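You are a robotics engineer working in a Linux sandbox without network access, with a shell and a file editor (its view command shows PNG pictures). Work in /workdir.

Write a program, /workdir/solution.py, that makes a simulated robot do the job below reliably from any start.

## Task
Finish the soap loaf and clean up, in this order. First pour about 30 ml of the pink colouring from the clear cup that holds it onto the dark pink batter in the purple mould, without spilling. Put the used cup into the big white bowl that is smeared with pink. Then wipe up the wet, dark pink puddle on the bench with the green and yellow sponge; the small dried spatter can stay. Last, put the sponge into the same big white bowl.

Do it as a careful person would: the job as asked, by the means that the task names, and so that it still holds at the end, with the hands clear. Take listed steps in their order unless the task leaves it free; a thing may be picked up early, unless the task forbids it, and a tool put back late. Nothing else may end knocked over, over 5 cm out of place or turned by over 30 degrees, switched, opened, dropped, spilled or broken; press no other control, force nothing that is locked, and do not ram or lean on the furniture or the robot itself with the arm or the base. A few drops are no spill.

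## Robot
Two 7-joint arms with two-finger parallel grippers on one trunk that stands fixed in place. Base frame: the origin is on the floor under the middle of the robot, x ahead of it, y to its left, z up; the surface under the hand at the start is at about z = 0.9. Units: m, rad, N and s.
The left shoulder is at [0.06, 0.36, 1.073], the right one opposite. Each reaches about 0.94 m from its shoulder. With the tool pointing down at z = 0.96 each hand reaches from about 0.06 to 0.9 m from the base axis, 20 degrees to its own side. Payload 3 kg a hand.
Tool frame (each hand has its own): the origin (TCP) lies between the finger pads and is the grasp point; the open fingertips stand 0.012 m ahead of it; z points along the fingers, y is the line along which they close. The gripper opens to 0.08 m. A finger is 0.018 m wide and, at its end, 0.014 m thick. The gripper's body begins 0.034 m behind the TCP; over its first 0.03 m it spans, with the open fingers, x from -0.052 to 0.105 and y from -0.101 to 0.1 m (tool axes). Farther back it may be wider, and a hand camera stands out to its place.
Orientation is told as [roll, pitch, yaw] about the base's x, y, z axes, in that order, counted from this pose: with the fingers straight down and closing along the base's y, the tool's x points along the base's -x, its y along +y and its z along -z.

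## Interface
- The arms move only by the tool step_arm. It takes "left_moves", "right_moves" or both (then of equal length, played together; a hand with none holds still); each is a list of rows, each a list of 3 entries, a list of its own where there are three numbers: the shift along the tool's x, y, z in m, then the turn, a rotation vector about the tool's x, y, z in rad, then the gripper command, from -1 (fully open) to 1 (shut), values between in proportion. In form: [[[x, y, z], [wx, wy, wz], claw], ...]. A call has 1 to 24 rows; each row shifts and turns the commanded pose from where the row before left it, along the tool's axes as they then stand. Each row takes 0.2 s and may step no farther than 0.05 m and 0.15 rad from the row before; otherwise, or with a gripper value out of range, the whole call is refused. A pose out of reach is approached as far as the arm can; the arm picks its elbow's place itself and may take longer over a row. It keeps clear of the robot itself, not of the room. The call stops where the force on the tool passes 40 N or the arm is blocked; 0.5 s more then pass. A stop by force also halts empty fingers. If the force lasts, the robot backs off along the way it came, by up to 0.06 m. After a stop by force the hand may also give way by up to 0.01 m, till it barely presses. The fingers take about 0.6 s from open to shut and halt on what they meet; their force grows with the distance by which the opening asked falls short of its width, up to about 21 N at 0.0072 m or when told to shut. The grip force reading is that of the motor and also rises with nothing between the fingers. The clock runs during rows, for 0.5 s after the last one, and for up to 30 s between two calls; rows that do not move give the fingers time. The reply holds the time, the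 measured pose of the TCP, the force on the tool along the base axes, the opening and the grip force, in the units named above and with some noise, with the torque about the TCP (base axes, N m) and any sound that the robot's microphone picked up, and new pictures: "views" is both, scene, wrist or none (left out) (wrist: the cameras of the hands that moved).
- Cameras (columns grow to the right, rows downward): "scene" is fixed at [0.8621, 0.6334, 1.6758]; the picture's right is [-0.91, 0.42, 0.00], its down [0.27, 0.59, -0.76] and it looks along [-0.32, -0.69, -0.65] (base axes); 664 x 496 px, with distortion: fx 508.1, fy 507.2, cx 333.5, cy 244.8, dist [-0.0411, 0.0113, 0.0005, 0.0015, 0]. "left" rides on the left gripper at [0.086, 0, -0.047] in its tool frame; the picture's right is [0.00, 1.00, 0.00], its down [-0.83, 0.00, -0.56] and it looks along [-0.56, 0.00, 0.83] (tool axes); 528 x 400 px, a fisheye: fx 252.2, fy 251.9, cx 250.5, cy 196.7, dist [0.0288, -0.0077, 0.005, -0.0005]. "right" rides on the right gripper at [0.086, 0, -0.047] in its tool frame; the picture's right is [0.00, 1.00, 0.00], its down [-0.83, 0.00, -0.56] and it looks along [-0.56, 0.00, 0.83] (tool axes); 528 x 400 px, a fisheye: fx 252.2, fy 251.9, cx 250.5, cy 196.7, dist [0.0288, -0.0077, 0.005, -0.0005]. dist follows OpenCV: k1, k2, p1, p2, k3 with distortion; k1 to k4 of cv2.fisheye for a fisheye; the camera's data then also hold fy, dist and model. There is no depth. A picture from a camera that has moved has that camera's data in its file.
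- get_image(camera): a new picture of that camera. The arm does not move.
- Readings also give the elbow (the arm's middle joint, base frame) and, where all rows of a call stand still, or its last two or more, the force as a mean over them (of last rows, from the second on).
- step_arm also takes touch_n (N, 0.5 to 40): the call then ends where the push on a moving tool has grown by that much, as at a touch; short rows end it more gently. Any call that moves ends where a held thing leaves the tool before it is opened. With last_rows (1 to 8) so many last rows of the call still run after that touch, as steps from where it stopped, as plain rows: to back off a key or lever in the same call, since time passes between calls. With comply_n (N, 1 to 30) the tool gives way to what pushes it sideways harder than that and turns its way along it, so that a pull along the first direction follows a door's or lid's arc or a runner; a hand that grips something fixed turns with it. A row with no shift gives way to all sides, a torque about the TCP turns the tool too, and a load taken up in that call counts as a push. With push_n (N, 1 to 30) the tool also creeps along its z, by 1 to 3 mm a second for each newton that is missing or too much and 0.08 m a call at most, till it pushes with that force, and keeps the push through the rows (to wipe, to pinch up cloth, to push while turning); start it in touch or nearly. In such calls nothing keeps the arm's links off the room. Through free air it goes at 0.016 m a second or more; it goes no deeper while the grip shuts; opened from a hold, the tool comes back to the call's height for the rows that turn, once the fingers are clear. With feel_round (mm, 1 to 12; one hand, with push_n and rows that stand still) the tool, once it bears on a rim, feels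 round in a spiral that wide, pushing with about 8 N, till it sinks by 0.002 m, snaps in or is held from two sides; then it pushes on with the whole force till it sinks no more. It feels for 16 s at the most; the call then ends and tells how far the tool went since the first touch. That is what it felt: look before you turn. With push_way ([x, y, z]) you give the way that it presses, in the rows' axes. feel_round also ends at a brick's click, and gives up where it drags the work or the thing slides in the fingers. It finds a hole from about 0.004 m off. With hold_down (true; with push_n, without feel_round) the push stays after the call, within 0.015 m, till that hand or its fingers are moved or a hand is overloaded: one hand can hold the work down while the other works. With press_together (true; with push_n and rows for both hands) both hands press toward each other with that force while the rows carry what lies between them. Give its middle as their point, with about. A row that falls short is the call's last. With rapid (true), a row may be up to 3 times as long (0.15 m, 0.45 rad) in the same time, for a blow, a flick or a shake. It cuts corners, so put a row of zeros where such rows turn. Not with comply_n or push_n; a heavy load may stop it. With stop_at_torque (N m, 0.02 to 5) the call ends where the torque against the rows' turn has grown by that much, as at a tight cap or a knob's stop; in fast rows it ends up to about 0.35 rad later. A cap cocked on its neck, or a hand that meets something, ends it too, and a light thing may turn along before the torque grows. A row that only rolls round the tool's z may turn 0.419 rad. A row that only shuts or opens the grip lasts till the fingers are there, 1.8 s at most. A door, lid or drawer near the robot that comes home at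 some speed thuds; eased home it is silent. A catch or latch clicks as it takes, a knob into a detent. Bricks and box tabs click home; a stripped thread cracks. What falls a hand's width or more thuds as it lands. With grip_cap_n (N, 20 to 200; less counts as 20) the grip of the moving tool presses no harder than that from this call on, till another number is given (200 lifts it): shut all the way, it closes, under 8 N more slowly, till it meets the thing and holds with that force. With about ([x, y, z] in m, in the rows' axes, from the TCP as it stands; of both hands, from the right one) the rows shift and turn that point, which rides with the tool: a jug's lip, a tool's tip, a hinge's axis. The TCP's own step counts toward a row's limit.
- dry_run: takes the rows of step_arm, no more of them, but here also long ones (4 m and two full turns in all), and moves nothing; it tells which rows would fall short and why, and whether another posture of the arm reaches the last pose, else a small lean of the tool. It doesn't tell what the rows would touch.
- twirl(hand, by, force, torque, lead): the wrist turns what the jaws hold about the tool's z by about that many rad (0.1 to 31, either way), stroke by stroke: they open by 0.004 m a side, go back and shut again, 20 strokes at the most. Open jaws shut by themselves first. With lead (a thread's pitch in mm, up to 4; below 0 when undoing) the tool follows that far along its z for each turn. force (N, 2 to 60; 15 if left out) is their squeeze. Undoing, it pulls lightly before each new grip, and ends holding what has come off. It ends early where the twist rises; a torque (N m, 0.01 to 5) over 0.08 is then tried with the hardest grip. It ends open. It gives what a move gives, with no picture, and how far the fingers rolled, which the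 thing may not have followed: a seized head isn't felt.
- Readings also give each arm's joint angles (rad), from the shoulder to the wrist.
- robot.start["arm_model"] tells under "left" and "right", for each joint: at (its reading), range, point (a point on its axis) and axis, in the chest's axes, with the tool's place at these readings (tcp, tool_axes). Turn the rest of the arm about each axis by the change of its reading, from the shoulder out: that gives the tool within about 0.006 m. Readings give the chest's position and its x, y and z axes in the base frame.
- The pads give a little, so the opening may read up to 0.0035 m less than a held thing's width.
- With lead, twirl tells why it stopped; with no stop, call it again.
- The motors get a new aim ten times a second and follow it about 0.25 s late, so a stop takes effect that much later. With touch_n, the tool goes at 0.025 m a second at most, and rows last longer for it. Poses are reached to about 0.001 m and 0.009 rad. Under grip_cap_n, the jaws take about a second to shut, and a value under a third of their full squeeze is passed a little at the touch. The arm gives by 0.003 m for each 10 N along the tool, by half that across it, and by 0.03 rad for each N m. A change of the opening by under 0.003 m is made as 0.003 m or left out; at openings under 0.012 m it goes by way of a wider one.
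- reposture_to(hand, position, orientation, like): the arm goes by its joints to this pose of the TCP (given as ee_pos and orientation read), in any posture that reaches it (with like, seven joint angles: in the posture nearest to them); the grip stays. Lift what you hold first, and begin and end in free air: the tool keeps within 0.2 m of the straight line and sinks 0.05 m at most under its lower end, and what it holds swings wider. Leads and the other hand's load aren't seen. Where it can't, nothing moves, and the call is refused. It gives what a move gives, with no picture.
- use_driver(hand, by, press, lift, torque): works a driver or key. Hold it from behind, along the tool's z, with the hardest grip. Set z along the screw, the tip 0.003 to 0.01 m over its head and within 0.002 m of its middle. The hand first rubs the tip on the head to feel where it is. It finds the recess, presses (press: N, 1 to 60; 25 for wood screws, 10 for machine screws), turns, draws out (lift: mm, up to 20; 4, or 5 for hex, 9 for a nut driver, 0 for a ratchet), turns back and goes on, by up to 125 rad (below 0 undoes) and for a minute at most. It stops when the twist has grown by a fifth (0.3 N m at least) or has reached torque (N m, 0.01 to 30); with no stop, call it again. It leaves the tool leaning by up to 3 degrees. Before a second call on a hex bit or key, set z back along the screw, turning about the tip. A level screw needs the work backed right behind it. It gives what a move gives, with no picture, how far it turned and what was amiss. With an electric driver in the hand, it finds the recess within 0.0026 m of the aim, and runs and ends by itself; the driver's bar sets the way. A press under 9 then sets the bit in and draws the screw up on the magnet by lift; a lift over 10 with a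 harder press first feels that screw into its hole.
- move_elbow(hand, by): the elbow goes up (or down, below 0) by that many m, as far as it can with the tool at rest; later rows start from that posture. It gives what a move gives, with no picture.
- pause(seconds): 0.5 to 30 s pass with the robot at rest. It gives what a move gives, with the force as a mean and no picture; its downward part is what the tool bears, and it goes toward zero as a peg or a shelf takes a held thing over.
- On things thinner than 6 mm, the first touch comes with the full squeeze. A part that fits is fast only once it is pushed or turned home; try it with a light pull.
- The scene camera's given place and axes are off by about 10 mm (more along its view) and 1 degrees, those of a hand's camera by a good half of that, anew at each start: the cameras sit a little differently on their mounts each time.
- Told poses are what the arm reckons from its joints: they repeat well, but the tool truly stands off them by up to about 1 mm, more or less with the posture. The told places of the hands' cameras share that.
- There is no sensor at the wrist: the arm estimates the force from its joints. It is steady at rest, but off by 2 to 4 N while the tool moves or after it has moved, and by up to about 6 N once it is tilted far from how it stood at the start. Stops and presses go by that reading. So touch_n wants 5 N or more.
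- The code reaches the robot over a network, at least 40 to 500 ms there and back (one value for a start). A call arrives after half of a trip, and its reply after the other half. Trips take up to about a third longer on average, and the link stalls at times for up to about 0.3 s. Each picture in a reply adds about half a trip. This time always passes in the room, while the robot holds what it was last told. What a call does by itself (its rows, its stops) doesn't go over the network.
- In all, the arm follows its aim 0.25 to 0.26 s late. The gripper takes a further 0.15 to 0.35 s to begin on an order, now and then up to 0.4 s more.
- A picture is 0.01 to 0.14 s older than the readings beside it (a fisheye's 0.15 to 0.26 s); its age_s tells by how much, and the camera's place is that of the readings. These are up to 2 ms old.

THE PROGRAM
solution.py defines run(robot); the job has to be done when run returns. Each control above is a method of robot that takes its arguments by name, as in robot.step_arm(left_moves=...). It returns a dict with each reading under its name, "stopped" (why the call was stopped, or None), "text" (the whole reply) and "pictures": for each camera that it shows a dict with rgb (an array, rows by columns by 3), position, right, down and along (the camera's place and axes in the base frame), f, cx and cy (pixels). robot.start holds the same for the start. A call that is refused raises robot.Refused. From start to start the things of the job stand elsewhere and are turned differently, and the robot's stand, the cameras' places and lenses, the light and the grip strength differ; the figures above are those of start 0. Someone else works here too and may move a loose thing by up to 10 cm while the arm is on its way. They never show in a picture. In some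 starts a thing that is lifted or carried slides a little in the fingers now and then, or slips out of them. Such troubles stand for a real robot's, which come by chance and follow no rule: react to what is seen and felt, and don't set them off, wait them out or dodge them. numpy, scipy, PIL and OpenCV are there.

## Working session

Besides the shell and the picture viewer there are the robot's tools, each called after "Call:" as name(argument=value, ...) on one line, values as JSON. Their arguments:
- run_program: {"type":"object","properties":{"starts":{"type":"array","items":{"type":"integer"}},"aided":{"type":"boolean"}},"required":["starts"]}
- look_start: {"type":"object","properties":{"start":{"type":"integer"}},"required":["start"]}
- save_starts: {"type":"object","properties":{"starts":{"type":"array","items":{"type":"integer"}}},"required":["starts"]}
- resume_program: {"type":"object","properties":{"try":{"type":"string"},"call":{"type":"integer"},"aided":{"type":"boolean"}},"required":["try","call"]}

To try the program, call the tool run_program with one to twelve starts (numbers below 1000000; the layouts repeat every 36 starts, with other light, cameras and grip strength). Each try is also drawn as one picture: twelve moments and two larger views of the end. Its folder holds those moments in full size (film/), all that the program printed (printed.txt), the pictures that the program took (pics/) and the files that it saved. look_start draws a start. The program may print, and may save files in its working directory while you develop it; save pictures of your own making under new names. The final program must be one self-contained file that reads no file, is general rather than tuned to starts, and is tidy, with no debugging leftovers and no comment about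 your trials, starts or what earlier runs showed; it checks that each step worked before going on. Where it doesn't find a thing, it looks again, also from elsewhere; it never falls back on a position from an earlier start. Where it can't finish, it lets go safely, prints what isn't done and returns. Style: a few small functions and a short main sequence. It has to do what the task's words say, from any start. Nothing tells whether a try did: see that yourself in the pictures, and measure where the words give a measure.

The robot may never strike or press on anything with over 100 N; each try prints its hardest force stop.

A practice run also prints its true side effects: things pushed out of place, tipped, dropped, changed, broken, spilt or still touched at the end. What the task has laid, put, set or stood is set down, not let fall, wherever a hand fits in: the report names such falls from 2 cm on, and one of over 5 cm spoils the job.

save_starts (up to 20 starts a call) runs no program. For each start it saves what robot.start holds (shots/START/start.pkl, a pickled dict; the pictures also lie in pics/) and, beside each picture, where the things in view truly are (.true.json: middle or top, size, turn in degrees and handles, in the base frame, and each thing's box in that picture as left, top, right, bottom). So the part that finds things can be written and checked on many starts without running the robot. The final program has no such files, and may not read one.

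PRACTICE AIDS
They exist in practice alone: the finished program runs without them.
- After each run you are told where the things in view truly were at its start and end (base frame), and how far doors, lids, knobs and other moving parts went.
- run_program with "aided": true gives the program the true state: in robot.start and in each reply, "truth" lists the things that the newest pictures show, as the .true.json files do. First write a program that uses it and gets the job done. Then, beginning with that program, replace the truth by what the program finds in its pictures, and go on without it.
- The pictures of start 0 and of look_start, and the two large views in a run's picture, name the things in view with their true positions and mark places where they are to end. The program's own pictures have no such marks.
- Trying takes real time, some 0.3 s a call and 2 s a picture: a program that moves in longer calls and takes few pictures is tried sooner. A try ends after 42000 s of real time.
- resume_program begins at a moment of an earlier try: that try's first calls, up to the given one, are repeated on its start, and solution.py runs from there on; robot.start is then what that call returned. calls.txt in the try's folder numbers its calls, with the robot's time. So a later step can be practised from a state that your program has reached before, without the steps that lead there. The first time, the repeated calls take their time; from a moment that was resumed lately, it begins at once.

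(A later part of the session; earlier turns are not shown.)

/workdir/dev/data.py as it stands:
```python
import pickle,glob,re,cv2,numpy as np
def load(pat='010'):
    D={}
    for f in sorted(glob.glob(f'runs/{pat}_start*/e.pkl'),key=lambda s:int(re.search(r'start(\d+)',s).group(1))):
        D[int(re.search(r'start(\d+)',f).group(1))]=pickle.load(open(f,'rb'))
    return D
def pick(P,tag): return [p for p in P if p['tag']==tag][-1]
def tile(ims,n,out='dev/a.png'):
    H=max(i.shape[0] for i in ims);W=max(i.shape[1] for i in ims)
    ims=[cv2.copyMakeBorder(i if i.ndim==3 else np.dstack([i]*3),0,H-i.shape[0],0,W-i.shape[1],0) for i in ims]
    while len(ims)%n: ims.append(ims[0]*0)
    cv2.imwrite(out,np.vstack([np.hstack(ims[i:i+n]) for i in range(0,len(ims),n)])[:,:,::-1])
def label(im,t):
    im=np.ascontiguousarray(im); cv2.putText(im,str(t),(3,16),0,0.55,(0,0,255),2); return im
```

View /workdir/dev/a.png

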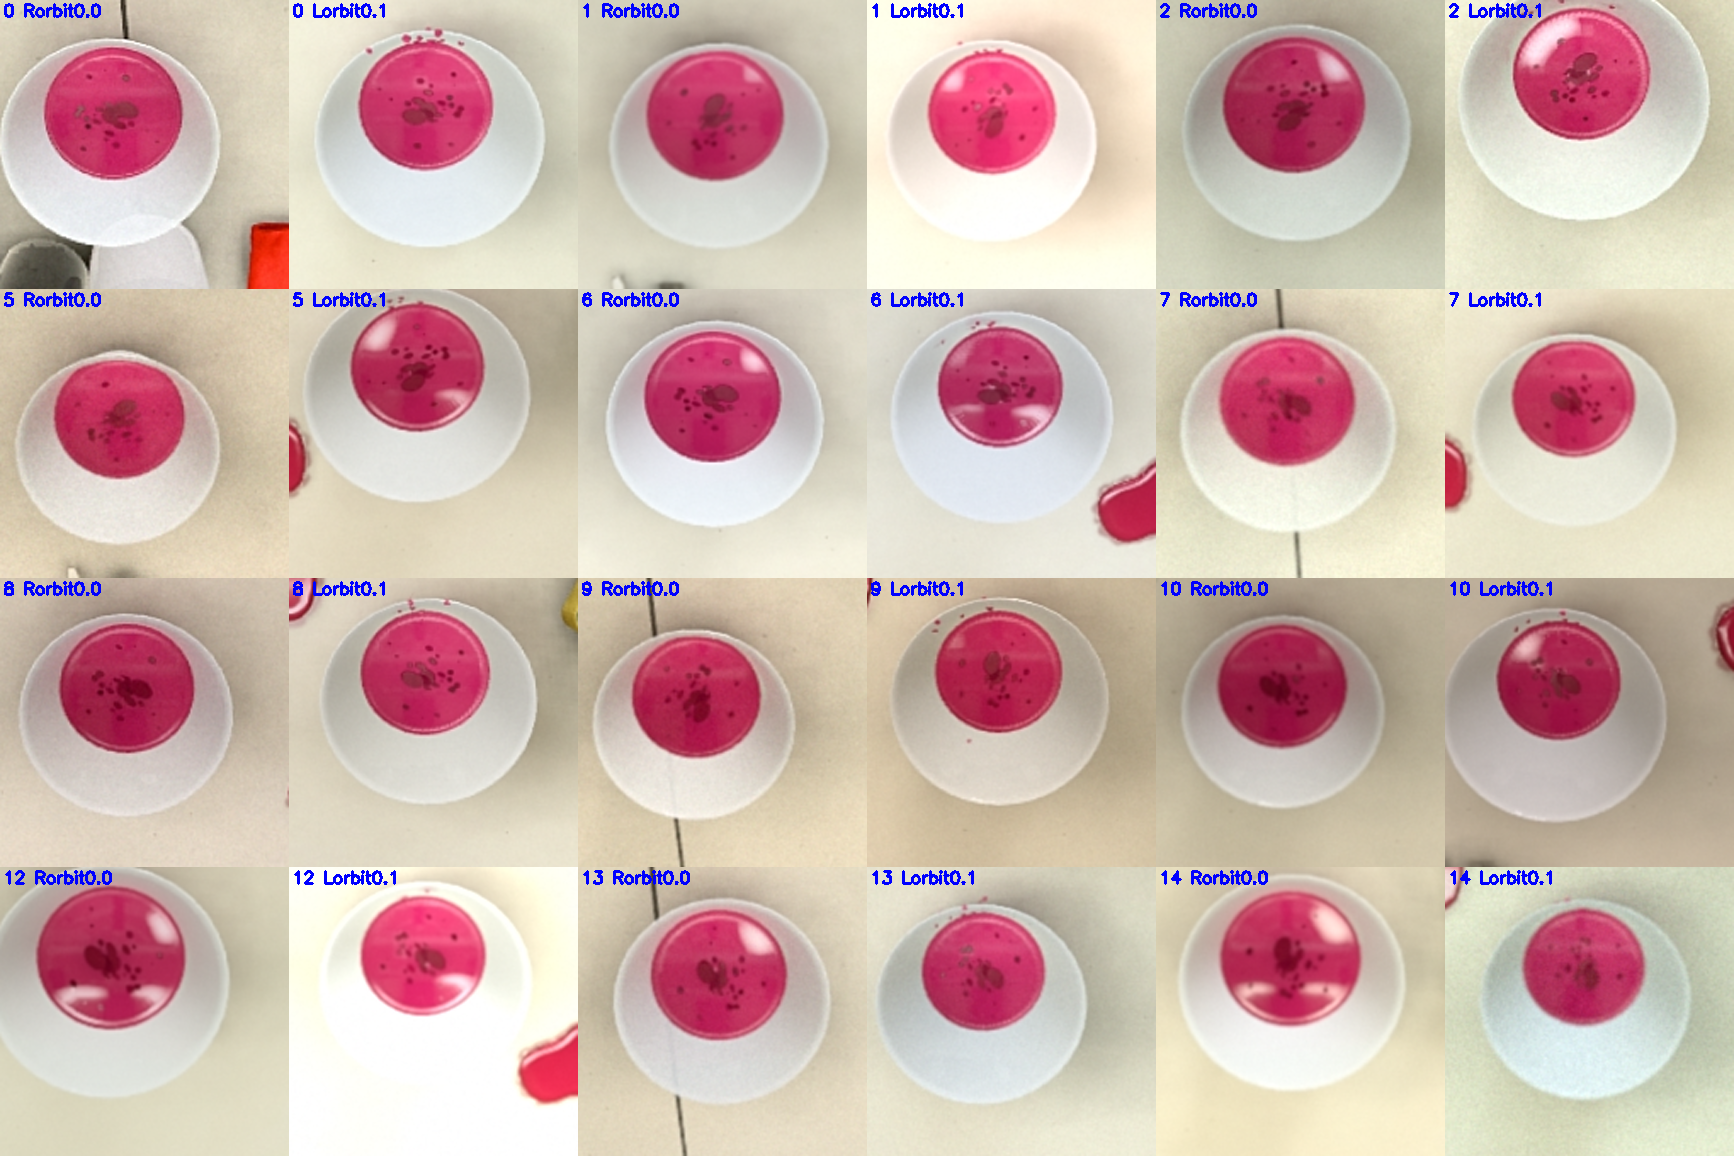

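View /workdir/dev/b.png

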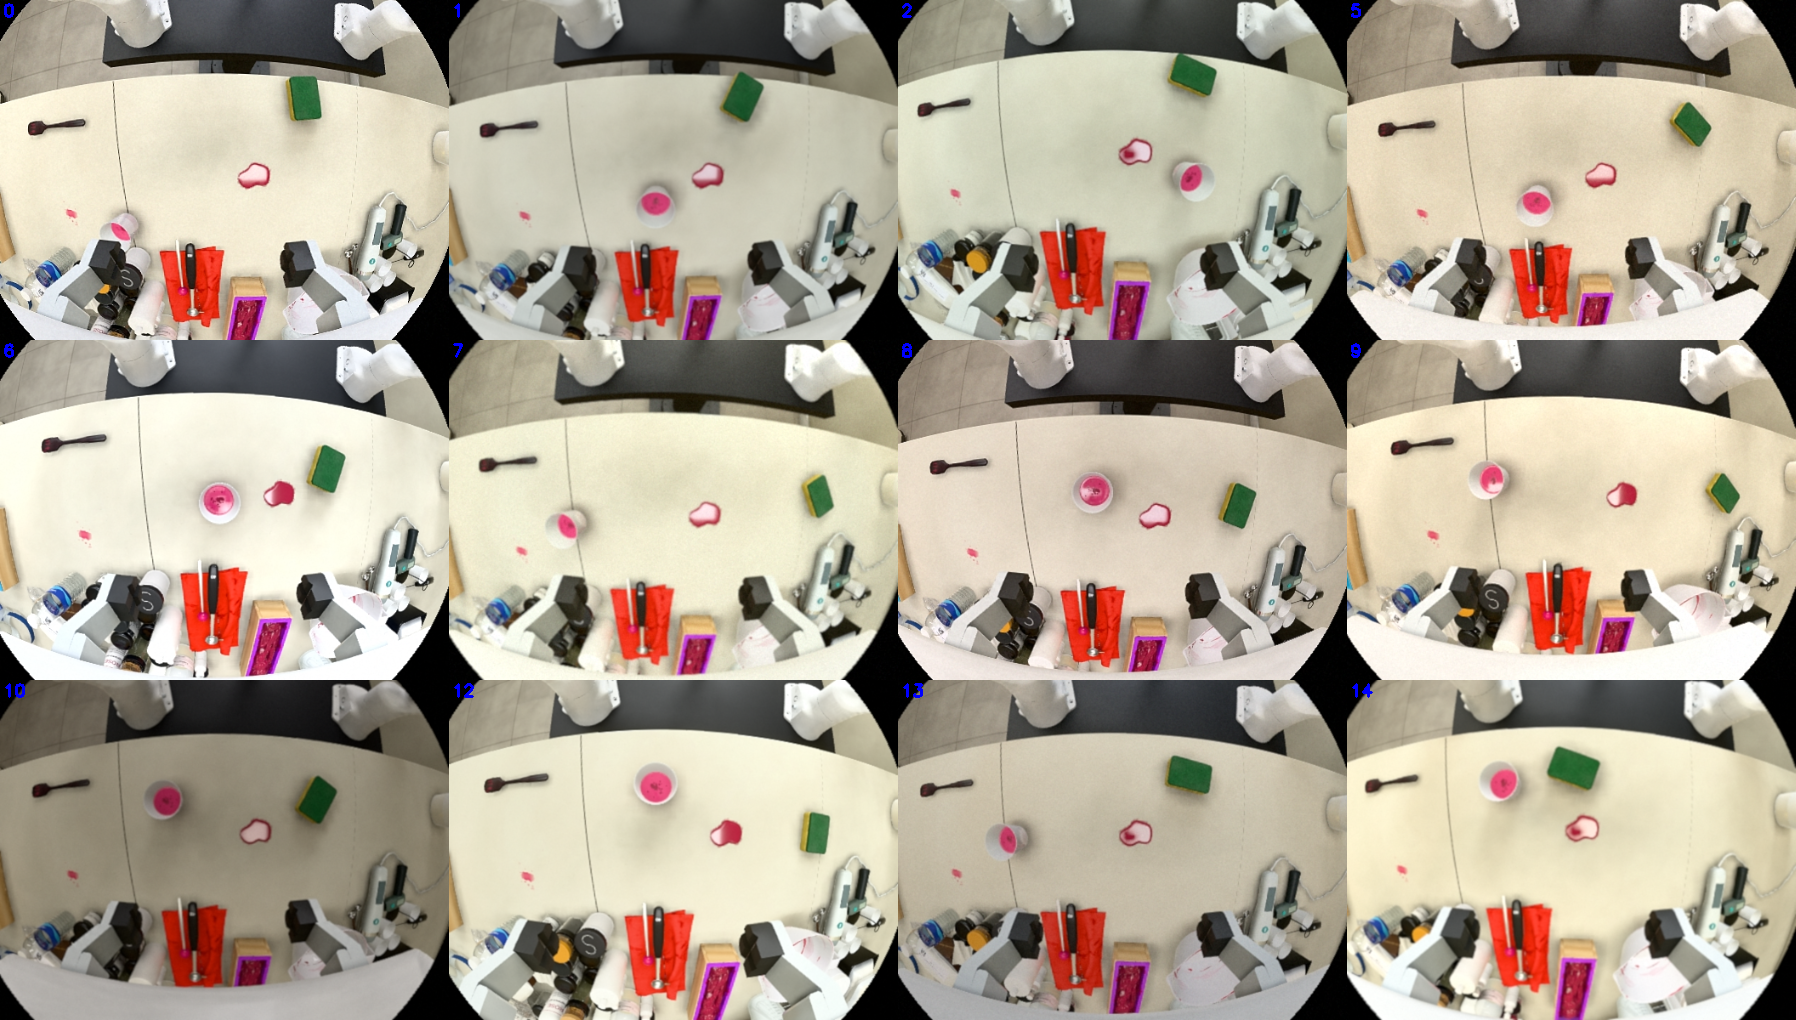

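```bash
cd /workdir; cat > dev/v1.py <<'E'
import numpy as np, cv2
from scipy.spatial.transform import Rotation as Rot
from scipy.optimize import least_squares
from scipy.ndimage import gaussian_filter1d, map_coordinates
UP=np.array([0.,0.,1.])
def turn(v): return Rot.from_rotvec(v).as_matrix()
def at(xy,z): return np.array([xy[0],xy[1],z])
class View:
    def __init__(s,pic,mount=np.zeros(6)):
        s.pic=pic; s.rgb=pic['rgb'].astype(np.float32); s.set(mount)
        s.f=np.array([pic['f'],pic['fy']]); s.c=np.array([pic['cx'],pic['cy']])
        s.t=np.linspace(0,1.5,600); s.td=s.t*np.polyval([*pic['dist'][3::-1],1],s.t**2)
    def set(s,mount):
        p=s.pic; s.eye=p['position']+p['R']@mount[:3]; s.axes=np.array([p['right'],p['down'],p['along']])@turn(p['R']@mount[3:]).T
    def pixels(s,P):
        d=(P-s.eye)@s.axes.T; r=np.hypot(d[...,0],d[...,1])+1e-9
        return s.c+s.f*d[...,:2]*(np.interp(np.arctan2(r,d[...,2]),s.t,s.td)/r)[...,None]
    def points(s,uv,z):
        a=(uv-s.c)/s.f; r=np.linalg.norm(a,axis=-1,keepdims=True)+1e-9
        d=np.concatenate([a/r*np.tan(np.interp(r,s.td,s.t)),np.ones_like(r)],-1)@s.axes
        return s.eye+d*(z-s.eye[2])/d[...,2:]
    def sample(s,im,P):
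        uv=s.pixels(P).astype(np.float32)
        return cv2.remap(im,uv[...,0],uv[...,1],cv2.INTER_CUBIC)
A=np.linspace(0,2*np.pi,90,endpoint=False); RING=np.stack([np.cos(A),np.sin(A),0*A],-1)
def trace(v,im,c,r,span):
    off=np.arange(-span,span+1e-9,0.0001)
    g=gaussian_filter1d(v.sample(im,c+RING[:,None]*(r+off)[:,None]),4,axis=1,order=1,mode='nearest')
    g=gaussian_filter1d(g,0.7,axis=0,mode='wrap')
    k=g.argmax(1)
    return v.pixels(c+RING*(r+off[k])[:,None]),g.max(1)
def circle(P,c,r):
    f=least_squares(lambda x:(np.linalg.norm(P[:,:2]-x[:2],axis=1)-x[2])*1e3,[c[0],c[1],r],loss='cauchy',f_scale=0.3,x_scale=1e-3)
    return at(f.x,c[2]),f.x[2],f.fun
def fit(v,im,c,r,spans):
    for s in spans:
        uv,g=trace(v,im,c,r,s); c,r,e=circle(v.points(uv,c[2]),c,r)
    return c,r,e,uv,g
E
python3 - <<'E'
import sys; sys.path.insert(0,'dev')
from data import *; from v1 import *
D=load()
for s,P in D.items():
    cs=[p['known']['colour cup']['centre'][:2] for p in P if p['tag'] in ('mould','survey','Rorbit-1.6','Rnear')]
    print(s,cs[0],cs[-1],P[0]['f'],pick(P,'spot')['f'])
    for p in P:
        if 'orbit' in p['tag'] or 'after' in p['tag']:
            v=View(p); c=np.array(p['known']['colour cup']['centre'])
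            c1,r1,e1,_,_=fit(v,v.rgb[...,1].copy(),at(c,0.93),0.03,(0.012,0.004,0.002))
            c0=v.points(v.pixels(c1),0.93)
            c2,r2,e2,_,g=fit(v,-v.rgb[...,2].copy(),at(c1,0.978),0.037,(0.004,0.003,0.0015))
            print('   %-11s'%p['tag'],'disc',np.round((p['R'].T@(c1-c))[:2]*1e3,1),'r %.2f e %.2f'%(r1*1e3,np.median(abs(e1))),'rim',np.round((p['R'].T@(c2-c))[:2]*1e3,1),'r %.2f e %.2f in %.2f'%(r2*1e3,np.median(abs(e2)),np.mean(abs(e2)<.4))) if s in (0,1,5,12) else None
E
```

```text
0 [0.619, -0.352] [0.619, -0.352] 252.2 252.2
   Rorbit-1.6  disc [-2.4 -6.1] r 30.74 e 0.06 rim [-2.8 -5.9] r 38.17 e 0.09 in 1.00
   Rorbit1.6   disc [-3.7 -7.6] r 30.62 e 0.01 rim [-4.  -7.1] r 38.00 e 0.09 in 1.00
   Rorbit0.0   disc [-3.9 -5.8] r 30.63 e 0.09 rim [-4.2 -5.6] r 37.97 e 0.09 in 1.00
   Rafter3.0   disc [-0.4 -7.6] r 28.71 e 0.09 rim [-2.2 -7.3] r 37.99 e 0.10 in 0.94
   Lorbit0.1   disc [1.5 3.3] r 29.29 e 0.01 rim [-0.9  3.8] r 39.16 e 0.02 in 0.98
   Lorbit-1.5  disc [1.4 3.4] r 29.31 e 0.10 rim [-1.2  4.1] r 39.20 e 0.10 in 0.94
   Lorbit-3.1  disc [1.2 4. ] r 29.34 e 0.09 rim [-1.2  4.6] r 39.15 e 0.10 in 0.98
1 [0.549, -0.168] [0.549, -0.168] 252.2 252.2
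   Rorbit-1.6  disc [-6.4  5.2] r 30.48 e 0.10 rim [-6.7  5.8] r 37.81 e 0.11 in 0.99
   Rorbit1.6   disc [-4.4  2.3] r 30.48 e 0.07 rim [-4.7  2.7] r 37.92 e 0.03 in 1.00
   Rorbit0.0   disc [-6.9  2.7] r 30.32 e 0.08 rim [-7.5  3.3] r 37.75 e 0.09 in 1.00
   Rafter3.0   disc [-1.2  3.7] r 28.14 e 0.38 rim [-4.2  4.6] r 37.96 e 0.09 in 0.90
   Lorbit0.1   disc [ 0.3 -0.7] r 27.80 e 0.02 rim [ 0.7 -0.7] r 35.69 e 0.10 in 1.00
   Lorbit-1.5  disc [-1.2 -2.3] r 27.91 e 0.09 rim [-1.  -2.6] r 35.86 e 0.08 in 0.94
   Lorbit-3.1  disc [-1.9 -1.4] r 27.94 e 0.11 rim [-1.9 -1.6] r 35.82 e 0.08 in 1.00
2 [0.5, 0.011] [0.5, 0.011] 252.2 252.2
5 [0.55, -0.196] [0.55, -0.196] 252.2 252.2
   Rorbit-1.6  disc [-9.4 -2. ] r 29.20 e 0.10 rim [-8.8 -1.8] r 35.78 e 0.11 in 1.00
   Rorbit1.6   disc [-10.  -6.] r 29.13 e 0.10 rim [-9.8 -5.4] r 35.72 e 0.09 in 1.00
   Rorbit0.0   disc [-11.8  -3.9] r 29.10 e 0.09 rim [-11.4  -3.6] r 35.69 e 0.10 in 0.94
   Rafter3.0   disc [-6.2 -4.1] r 27.58 e 0.17 rim [-8.4 -3.4] r 36.06 e 0.11 in 0.88
   Lorbit0.1   disc [12.7 -0.6] r 28.49 e 0.09 rim [10.2 -0.9] r 37.44 e 0.09 in 1.00
   Lorbit-1.5  disc [11.8 -0.2] r 28.54 e 0.03 rim [ 9.1 -0.2] r 37.64 e 0.09 in 0.96
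   Lorbit-3.1  disc [12.1  0.3] r 28.60 e 0.07 rim [9.6 0.1] r 37.63 e 0.12 in 0.93
6 [0.462, -0.138] [0.462, -0.138] 252.2 252.2
7 [0.52, -0.351] [0.52, -0.351] 252.2 252.2
8 [0.442, -0.184] [0.442, -0.184] 252.2 252.2
9 [0.415, -0.286] [0.415, -0.286] 252.2 252.2
10 [0.381, -0.242] [0.381, -0.242] 252.2 252.2
12 [0.358, -0.152] [0.358, -0.152] 252.2 252.2
   Rorbit-1.6  disc [10.  -8.8] r 32.48 e 0.10 rim [11.4 -5. ] r 37.49 e 0.48 in 0.47
   Rorbit1.6   disc [ 4.4 -8.1] r 32.41 e 0.07 rim [ 3.8 -7.7] r 41.16 e 0.09 in 1.00
   Rorbit0.0   disc [ 7.3 -6.3] r 32.35 e 0.09 rim [ 6.8 -6.2] r 41.10 e 0.09 in 1.00
   Rafter3.0   disc [  7.4 -10.3] r 30.29 e 0.08 rim [  9.6 -10.7] r 37.42 e 0.56 in 0.38
   Lorbit0.1   disc [8.6 0.8] r 27.00 e 0.01 rim [6.7 1.1] r 35.78 e 0.09 in 0.91
   Lorbit-1.5  disc [8.5 0.5] r 27.09 e 0.00 rim [6.7 1. ] r 35.49 e 0.09 in 0.98
   Lorbit-3.1  disc [8.5 0.5] r 27.14 e 0.08 rim [7.3 1.2] r 35.50 e 0.10 in 1.00
13 [0.46, -0.374] [0.46, -0.374] 252.2 252.2
14 [0.357, -0.262] [0.357, -0.262] 252.2 252.2
```

```bash
cd /workdir; cat > dev/t1.py <<'E'
import sys; sys.path.insert(0,'dev')
from data import *; from v1 import *
D=load()
SIG=np.array([.007]*3+[.01]*3)
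def edges(p,mount,c,h,r,wide):
    v=View(p,mount)
    c1,r1,e1,uv1,_=fit(v,v.rgb[...,1].copy(),at(c,h),r,(0.014,0.006,0.003,0.002) if wide else (0.003,0.0015))
    c2,r2,e2,uv2,g=fit(v,-v.rgb[...,2].copy(),at(c1 if wide else c,0.978),r1*1.3 if wide else 0.037,(0.004,0.003,0.0015) if wide else (0.003,0.0015))
    return v,uv1,uv2
out=[]
for s,P in D.items():
  for H in 'RL':
    orb=[p for p in P if p['tag'].startswith(H+'orbit')]; c=np.array(orb[0]['known']['colour cup']['centre'])
    obs=[edges(p,np.zeros(6),c,0.93,0.03,True) for p in orb]
    def res(x,free):
        o=[x[:6]/SIG*1.0]
        for v,a,b in obs:
            v.set(x[:6])
            if a is not None: o.append((np.linalg.norm(v.points(a,x[8])[:,:2]-x[6:8],axis=1)-x[9])/0.0005)
            o.append((np.linalg.norm(v.points(b,0.978)[:,:2]-x[6:8],axis=1)-(x[10] if free else 0.037))/0.0005)
        if not free: o.append([(x[10]-0.037)*1e3])
        return np.concatenate(o)
    x=least_squares(res,[0]*6+[c[0],c[1],0.93,0.03,0.037],args=(False,),loss='soft_l1',x_scale=1e-3).x
    obs=[edges(p,x[:6],x[6:8],x[8],x[9],False) for p in orb]
    for t in (H+'near','survey' if H=='R' else 'Lsurvey'):
        v,a,b=edges(pick(P,t),x[:6],x[6:8],x[8],x[9],False); obs.append((v,None,b))
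    f=least_squares(res,x,args=(True,),loss='cauchy',x_scale=1e-3); y=f.x
    print(s,H,'mount',np.round(y[:3]*1e3,1),np.round(np.degrees(y[3:6]),1),'cup',np.round((y[6:8]-c[:2])*1e3,1),'(%.1f %.1f)'%tuple((x[6:8]-c[:2])*1e3),'h %.1f r %.2f rim %.2f'%((y[8]-.9)*1e3,y[9]*1e3,y[10]*1e3),'| h %.1f r %.2f'%((x[8]-.9)*1e3,x[9]*1e3),'med %.2f'%(np.median(abs(f.fun))*.5))
    out.append((y[8]-.9,y[9],y[10]))
out=np.array(out); print(np.median(out[:,2]),np.polyfit(out[:,0],out[:,1],1))
E
python3 dev/t1.py
```

```text
0 R mount [3.1 4.9 1. ] [-0.6  0.  -0.1] cup [0.8 0.8] (0.8 0.7) h 28.7 r 30.69 rim 37.82 | h 29.8 r 30.06 med 0.12
0 L mount [ 0.2 -5.3  6.1] [-0.4 -0.4 -0.2] cup [-0.2 -0.4] (-0.2 -0.3) h 22.4 r 29.63 rim 37.72 | h 22.0 r 29.36 med 0.15
1 R mount [ 6.3 -5.9  2.5] [-0.8 -0.4  0.5] cup [ 1.5 -0.9] (1.5 -1.0) h 30.4 r 30.06 rim 37.43 | h 30.0 r 29.93 med 0.14
1 L mount [ 0.7  4.6 -7.3] [0.6 0.8 1.9] cup [-1.2  0.1] (-1.2 -0.0) h 25.5 r 29.50 rim 37.41 | h 25.2 r 29.29 med 0.26
2 R mount [-8.9 25.4  7.9] [ 0.2 -0.2 40.5] cup [-0.4  2.3] (-0.4 2.3) h 30.6 r 29.85 rim 37.01 | h 29.9 r 29.96 med 0.26
2 L mount [-16.3  -2.1   4.9] [-0.1 -0.  -0.1] cup [ 0.6 -0.7] (0.6 -0.6) h 33.2 r 28.26 rim 37.13 | h 32.6 r 28.27 med 0.26
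5 R mount [13.7  2.  -6. ] [-0.7 -0.6  0. ] cup [1.9 0.3] (1.9 0.3) h 31.1 r 29.95 rim 37.65 | h 33.5 r 29.19 med 0.23
5 L mount [-6.5  0.3  1.5] [ 0.1 -1.3 -0.1] cup [-0.2 -0.6] (-0.2 -0.6) h 21.8 r 29.75 rim 37.61 | h 20.5 r 29.65 med 0.14
6 R mount [ 0.8 -4.9 -0.6] [-0.4  0.  -0.7] cup [-1.5 -1.3] (-1.5 -1.3) h 30.1 r 30.24 rim 37.70 | h 30.1 r 29.92 med 0.22
6 L mount [-5.1 -3.   2.6] [-0.2  0.1 -0.1] cup [-0.3  0.2] (-0.2 0.1) h 18.8 r 28.70 rim 37.61 | h 22.4 r 27.99 med 0.28
7 R mount [ 5.  -2.5 -2.2] [-0.3 -0.5 -0.8] cup [2.  0.7] (2.0 0.7) h 29.0 r 30.57 rim 37.99 | h 29.1 r 30.01 med 0.17
7 L mount [ 5.9 -1.  -8.1] [-0.1 -0.4 -0.8] cup [-0.7 -0.8] (-0.7 -0.7) h 23.2 r 29.32 rim 37.22 | h 22.9 r 29.17 med 0.27
8 R mount [ 2.1  1.  -3.8] [ 0.1  0.2 -0.3] cup [-0.5  1.3] (-0.5 1.3) h 29.8 r 30.45 rim 37.73 | h 29.2 r 30.17 med 0.16
8 L mount [-0.6 -4.4 -3. ] [-0.3 -0.7 -0.1] cup [-0.3 -0.7] (-0.2 -0.7) h 22.2 r 29.85 rim 37.77 | h 21.7 r 29.56 med 0.16
9 R mount [  9.4   4.2 -11.1] [-0.2 -0.1 -0.6] cup [0.7 1.2] (0.7 1.2) h 30.4 r 30.21 rim 37.74 | h 30.9 r 29.75 med 0.16
9 L mount [-2.7 -1.6 -2.7] [ 0.5 -0.2 -0.2] cup [-0.9 -0.2] (-0.9 -0.2) h 20.1 r 29.24 rim 37.32 | h 21.4 r 28.86 med 0.14
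10 R mount [  4.2  -0.2 -13. ] [-0.6 -0.1  0.3] cup [0.3 1.6] (0.3 1.6) h 29.4 r 30.46 rim 37.91 | h 30.1 r 29.85 med 0.13
10 L mount [  1.5   4.6 -10.2] [-0.7  0.5  0.5] cup [-0.7 -0.9] (-0.7 -1.1) h 24.7 r 29.10 rim 37.15 | h 22.4 r 29.30 med 0.27
12 R mount [-8.9 -0.1 14. ] [ -0.5  -0.2 -10.5] cup [-0.5  2.3] (-0.5 2.4) h 32.9 r 29.53 rim 37.04 | h 31.4 r 29.73 med 0.19
12 L mount [-2.6 -2.7 -8. ] [-0.6 -0.8  0.3] cup [0.  0.1] (0.0 0.1) h 22.4 r 29.46 rim 37.80 | h 18.8 r 29.49 med 0.16
13 R mount [ 0.4 -5.9 -1.9] [-0.1  0.2 -0.2] cup [-0.8  1.5] (-0.8 1.5) h 29.7 r 30.26 rim 37.51 | h 29.9 r 29.97 med 0.15
13 L mount [ 0.9  4.8 -5.4] [-0.1  0.  -0.7] cup [ 0.3 -1.2] (0.6 -1.3) h 18.4 r 29.36 rim 37.58 | h 17.3 r 29.35 med 0.26
14 R mount [-5.9 -2.3  3. ] [-0.  -0.5 -0.8] cup [1.1 1.5] (1.1 1.4) h 30.3 r 30.08 rim 37.61 | h 30.7 r 29.74 med 0.22
14 L mount [ 2.3 -0.4 -1.3] [ 0.8 -0.3  0.2] cup [-0.5 -0.8] (-0.5 -0.8) h 18.0 r 28.72 rim 36.90 | h 18.4 r 28.69 med 0.22
0.03760844965265055 [0.06095486 0.02811054]
```

```bash
cd /workdir; cat > dev/t2.py <<'E'
import sys; sys.path.insert(0,'dev')
from data import *; from v1 import *
D=load()
SIG=np.array([.007]*3+[.01]*3); RIM=0.0376
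def lin(v,k): return (v.rgb[...,k]/255)**float(sys.argv[1])
def edges(p,mount,c,h,r,wide):
    v=View(p,mount)
    c1,r1,e1,uv1,_=fit(v,lin(v,1),at(c,h),r,(0.014,0.006,0.003,0.002) if wide else (0.003,0.0015))
    c2,r2,e2,uv2,g=fit(v,-lin(v,2),at(c1 if wide else c,0.978),r1*1.3 if wide else RIM,(0.004,0.003,0.0015) if wide else (0.003,0.0015))
    return v,uv1,uv2
def rob(e): return np.sign(e)*np.sqrt(np.log1p((e/0.0003)**2))*0.5
def far(v,c,h):
    P=v.points(v.pixels(at(c,h)+0.03*RING),0.978); return np.linalg.norm(P[:,:2]-c,axis=1)<RIM-0.004
def solve(obs,x,free,mount=None):
    def res(x):
        m=x[:6] if mount is None else mount
        o=[x[:6]/SIG]
        r=x[9] if free else 0.0302+0.125*(x[8]-0.93)
        for v,a,b in obs:
            v.set(m)
            o.append(rob(np.linalg.norm(v.points(a,x[8])[:,:2]-x[6:8],axis=1)-r))
            o.append(rob(np.linalg.norm(v.points(b,0.978)[:,:2]-x[6:8],axis=1)-RIM))
        return np.concatenate(o+[[x[9]-0.03]])
    return least_squares(res,x,x_scale=1e-3).x
out=[];dd=[]
for s,P in D.items():
  line=f'{s} final {[p["tag"] for p in P][11]}'; hs=[]
  for H in 'RL':
    orb=[p for p in P if p['tag'].startswith(H+'orbit')]; c=np.array(orb[0]['known']['colour cup']['centre'])
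    obs=[edges(p,np.zeros(6),c,0.93,0.03,True) for p in orb]
    x=solve(obs,np.array([0]*6+[c[0],c[1],0.93,0.03]),False)
    obs=[edges(p,x[:6],x[6:8],x[8],0.03+.125*(x[8]-.93),False) for p in orb]
    x=solve(obs,x,False)
    v,a,b=edges(pick(P,H+'near'),x[:6],x[6:8],x[8],0.03,False)
    a=trace(v,lin(v,1),at(x[6:8],x[8]),0.0302+.125*(x[8]-.93),0.002)[0][far(v,x[6:8],x[8])]
    y=solve(obs+[(v,a,b)],x,True); z=solve([(v,a,b)],x,False,x[:6])
    line+=f' | {H} {np.round(x[:3]*1e3).astype(int)} h {(x[8]-.9)*1e3:.1f} near {(z[8]-.9)*1e3:.1f} {np.round((z-x)[6:8]*1e3,1)} free {(y[8]-.9)*1e3:.1f} {y[9]*1e3:.2f}'
    out.append((y[8]-.9,y[9])); hs.append(x[8])
    if H=='R':
        p=pick(P,'Rafter3.0'); c=np.array(p['known']['colour cup']['centre']); o=edges(p,x[:6],c,0.925,0.03,True)
        z=solve([o],np.r_[x[:6],c[:2],0.925,0.03],False,x[:6]); line+=f' after {(z[8]-.9)*1e3:.1f}'; hs.append(z[8])
  print(line); dd.append(hs[1]-hs[2])
out=np.array(out); print(np.polyfit(out[:,0]-.03,out[:,1],1),np.mean(dd),np.std(dd))
E
python3 dev/t2.py 1; python3 dev/t2.py 2.2 | tail -1
```

```text
0 final t65 | R [4 5 2] h 30.6 near 29.9 [-0.7  0.3] free 28.4 30.69 after 23.7 | L [ 1 -5  6] h 23.7 near 23.0 [ 0.4 -0.2] free 21.0 29.82
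1 final t63 | R [ 7 -6  2] h 30.3 near 29.8 [0.3 0.5] free 29.4 30.31 after 21.1 | L [ 1  2 -8] h 25.6 near 24.5 [0.2 1.1] free 22.9 29.99
2 final t70 | R [ 0 -3  6] h 30.3 near 30.3 [1.5 0.5] free 30.2 29.98 after 18.7 | L [-18  -1   2] h 26.0 near 27.2 [-1.   0.2] free 31.5 28.82
5 final t65 | R [13  2 -7] h 30.1 near 29.6 [0.1 0.4] free 29.0 30.31 after 23.8 | L [-5  1  2] h 23.9 near 23.2 [ 0.4 -0.2] free 20.7 29.91
6 final t70 | R [ 1 -4  0] h 30.2 near 30.2 [-0.9 -0.5] free 28.6 30.51 after 18.8 | L [-5 -2  2] h 18.9 near 17.9 [ 0.1 -0.3] free 15.1 29.24
7 final t65 | R [ 5 -2 -1] h 30.0 near 29.6 [-0.8 -0.1] free 28.2 30.57 after 23.0 | L [ 7  0 -9] h 23.8 near 22.8 [0.2 1. ] free 20.5 29.87
8 final t65 | R [ 3  1 -4] h 30.8 near 30.3 [-0.4 -0.2] free 29.0 30.55 after 24.9 | L [ 0 -4 -2] h 24.3 near 23.6 [0.6 0.2] free 20.7 30.03
9 final t67 | R [  9   5 -11] h 30.2 near 29.8 [-0.1 -0.1] free 29.1 30.37 after 21.2 | L [-1 -1 -3] h 21.7 near 21.1 [0.8 0.6] free 17.7 29.73
10 final t73 | R [  4   0 -12] h 30.1 near 29.7 [-0.6  0.3] free 28.6 30.48 after 16.2 | L [  2   4 -11] h 23.7 near 24.9 [-0.8  0.7] free 28.1 28.79
12 final t66 | R [-10   6  12] h 30.3 near 30.3 [0.4 0.1] free 30.1 30.16 after 23.4 | L [-3 -2 -7] h 22.7 near 21.9 [ 0.8 -0.5] free 19.3 29.85
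13 final t68 | R [ 1 -5 -2] h 30.4 near 30.2 [ 0.2 -0. ] free 29.8 30.30 after 21.2 | L [ 2  5 -5] h 21.0 near 19.9 [0.  1.3] free 18.4 29.46
14 final t69 | R [-6 -1  2] h 30.1 near 30.4 [-0.4 -0. ] free 29.2 30.28 after 19.9 | L [ 5 -1 -3] h 19.3 near 18.3 [-0.4  0.5] free 17.2 29.06
[0.0462459  0.03018696] -0.0015751096465956849 0.0029207803369522087
[0.04869145 0.03037081] -0.0010506961207550995 0.0025293718972525378
```

```bash
cd /workdir; for s in 0 1 2 5 6 7 8 9 10 12 13 14; do echo -n "$s: "; grep -E "^(Rheld|Rlifted|pre|final|upright) " runs/010_start$s/printed.txt | sed -E 's/^([A-Za-z]+) [0-9.]+ \(\[[^]]*\], ([0-9]+), (\[[^]]*\])\).*/\2\3/' | tr '\n' ' '; echo; done; grep -n -A3 STOP runs/004_start3/printed.txt | cut -c1-330 | head -12
python3 - <<'E'
import sys; sys.path.insert(0,'dev')
from data import *
D=load(); P=load('009')[23]
ims=[label(pick(P,t)['rgb'].copy(),t) for t in ('sp lifted','wiped0','wiped1','laid','slant','sp over','sp in','end')]
ims+=[label(pick(D[s],t)['rgb'].copy(),f'{s} {t}') for s,t in ((12,'pre'),(10,'pre'),(12,'Lbowl'),(1,'overbowl'),(12,'cupin'),(10,'spot'),(12,'Lnear'),(7,'final'))]
tile([cv2.resize(i,None,fx=.85,fy=.85,interpolation=cv2.INTER_AREA) for i in ims],4)
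E
```

```text
0: 0[-0.0004, -0.0001, 0.0312] 0[-0.0005, -0.0, 0.0312] 35[-0.0003, 0.0001, 0.0322] 65[0.0002, 0.0005, 0.0313] 0[-0.0002, -0.0001, 0.0319] 
1: 0[0.0002, 0.0007, 0.0309] 0[0.001, 0.0001, 0.0308] 35[0.0012, 0.0, 0.0314] 63[0.0005, -0.0007, 0.0314] 0[0.0004, -0.0004, 0.0305] 
2: 0[0.0005, 0.0002, 0.0315] 0[0.001, 0.0001, 0.0317] 35[0.0002, 0.0004, 0.0312] 70[0.0002, -0.0001, 0.031] 0[0.0005, -0.0002, 0.0316] 
5: 0[0.0, 0.0002, 0.0311] 0[0.0011, 0.0006, 0.0315] 35[-0.0006, -0.0012, 0.0311] 65[-0.0009, -0.0006, 0.0302] 0[-0.001, -0.0006, 0.0304] 
6: 0[-0.0002, 0.0005, 0.0306] 0[-0.0005, 0.0004, 0.0302] 35[0.0003, -0.0004, 0.0306] 70[0.0007, -0.0009, 0.0311] 0[-0.0001, -0.0, 0.0299] 
7: 0[0.0006, 0.0002, 0.0315] 0[0.0005, 0.0002, 0.0315] 35[0.0003, 0.0011, 0.0326] 65[-0.0004, -0.0001, 0.0307] 0[-0.0002, 0.0007, 0.0313] 
8: 0[-0.0, -0.0002, 0.0312] 0[-0.0001, 0.0003, 0.0307] 35[0.0006, 0.0005, 0.0319] 65[0.0006, 0.0004, 0.0315] 0[-0.0007, 0.0001, 0.032] 
9: 0[-0.0001, 0.0002, 0.0317] 0[-0.0005, 0.0008, 0.0319] 35[-0.0008, 0.0004, 0.0318] 67[-0.0013, -0.0001, 0.0315] 0[-0.0002, 0.0001, 0.0319] 
10: 0[-0.0008, 0.0006, 0.0303] 0[-0.0004, 0.0008, 0.0298] 35[-0.001, -0.0004, 0.0306] 73[-0.0013, -0.0005, 0.0301] 0[-0.0006, -0.0004, 0.0303] 
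12: 0[-0.0004, 0.0005, 0.0314] 0[0.0, 0.0005, 0.0312] 35[-0.001, 0.0004, 0.0304] 66[-0.0012, 0.0005, 0.0313] 0[-0.0014, -0.0005, 0.0313] 
13: 0[0.0006, 0.0004, 0.0305] 0[0.0011, 0.0003, 0.0305] 35[0.0006, -0.0003, 0.0302] 68[0.0006, 0.0004, 0.0305] 0[0.0008, -0.0001, 0.0301] 
14: 0[-0.0002, -0.0001, 0.0314] 0[0.0, -0.0002, 0.0309] 35[-0.0001, -0.0006, 0.0315] 68[-0.0003, -0.0004, 0.031] 0[0.0003, 0.0005, 0.0309] 
16:STOPPED stopped in row 3 (right hand): the held thing left the tool; the commanded pose is now the measured one
17-right go [ 0.447 -0.286  0.998] err mm [-0.6 -0.5 -0.5] ang 0.0020 F [-0.7, -0.3, 0.2] gap 0.063 t 21.7
18-lifted cup {'name': 'colour cup', 'centre': [0.446, -0.296, 0.939], 'size': [0.075, 0.073, 0.078], 'yaw': -68.0, 'tilt': 0, 'foot_top_z': [0.9, 0.978]} in tool [-0.0003  0.0097  0.0585] q [0.677, -0.415, -0.497, 2.658, -0.251, 0.867, -2.758]
19-right go [ 0.447 -0.286  1.128] err mm [ 0.1 -0.6  0.2] ang 0.0020 F [0.2, 1.3, 0.7] gap 0.0 t 24.1
```

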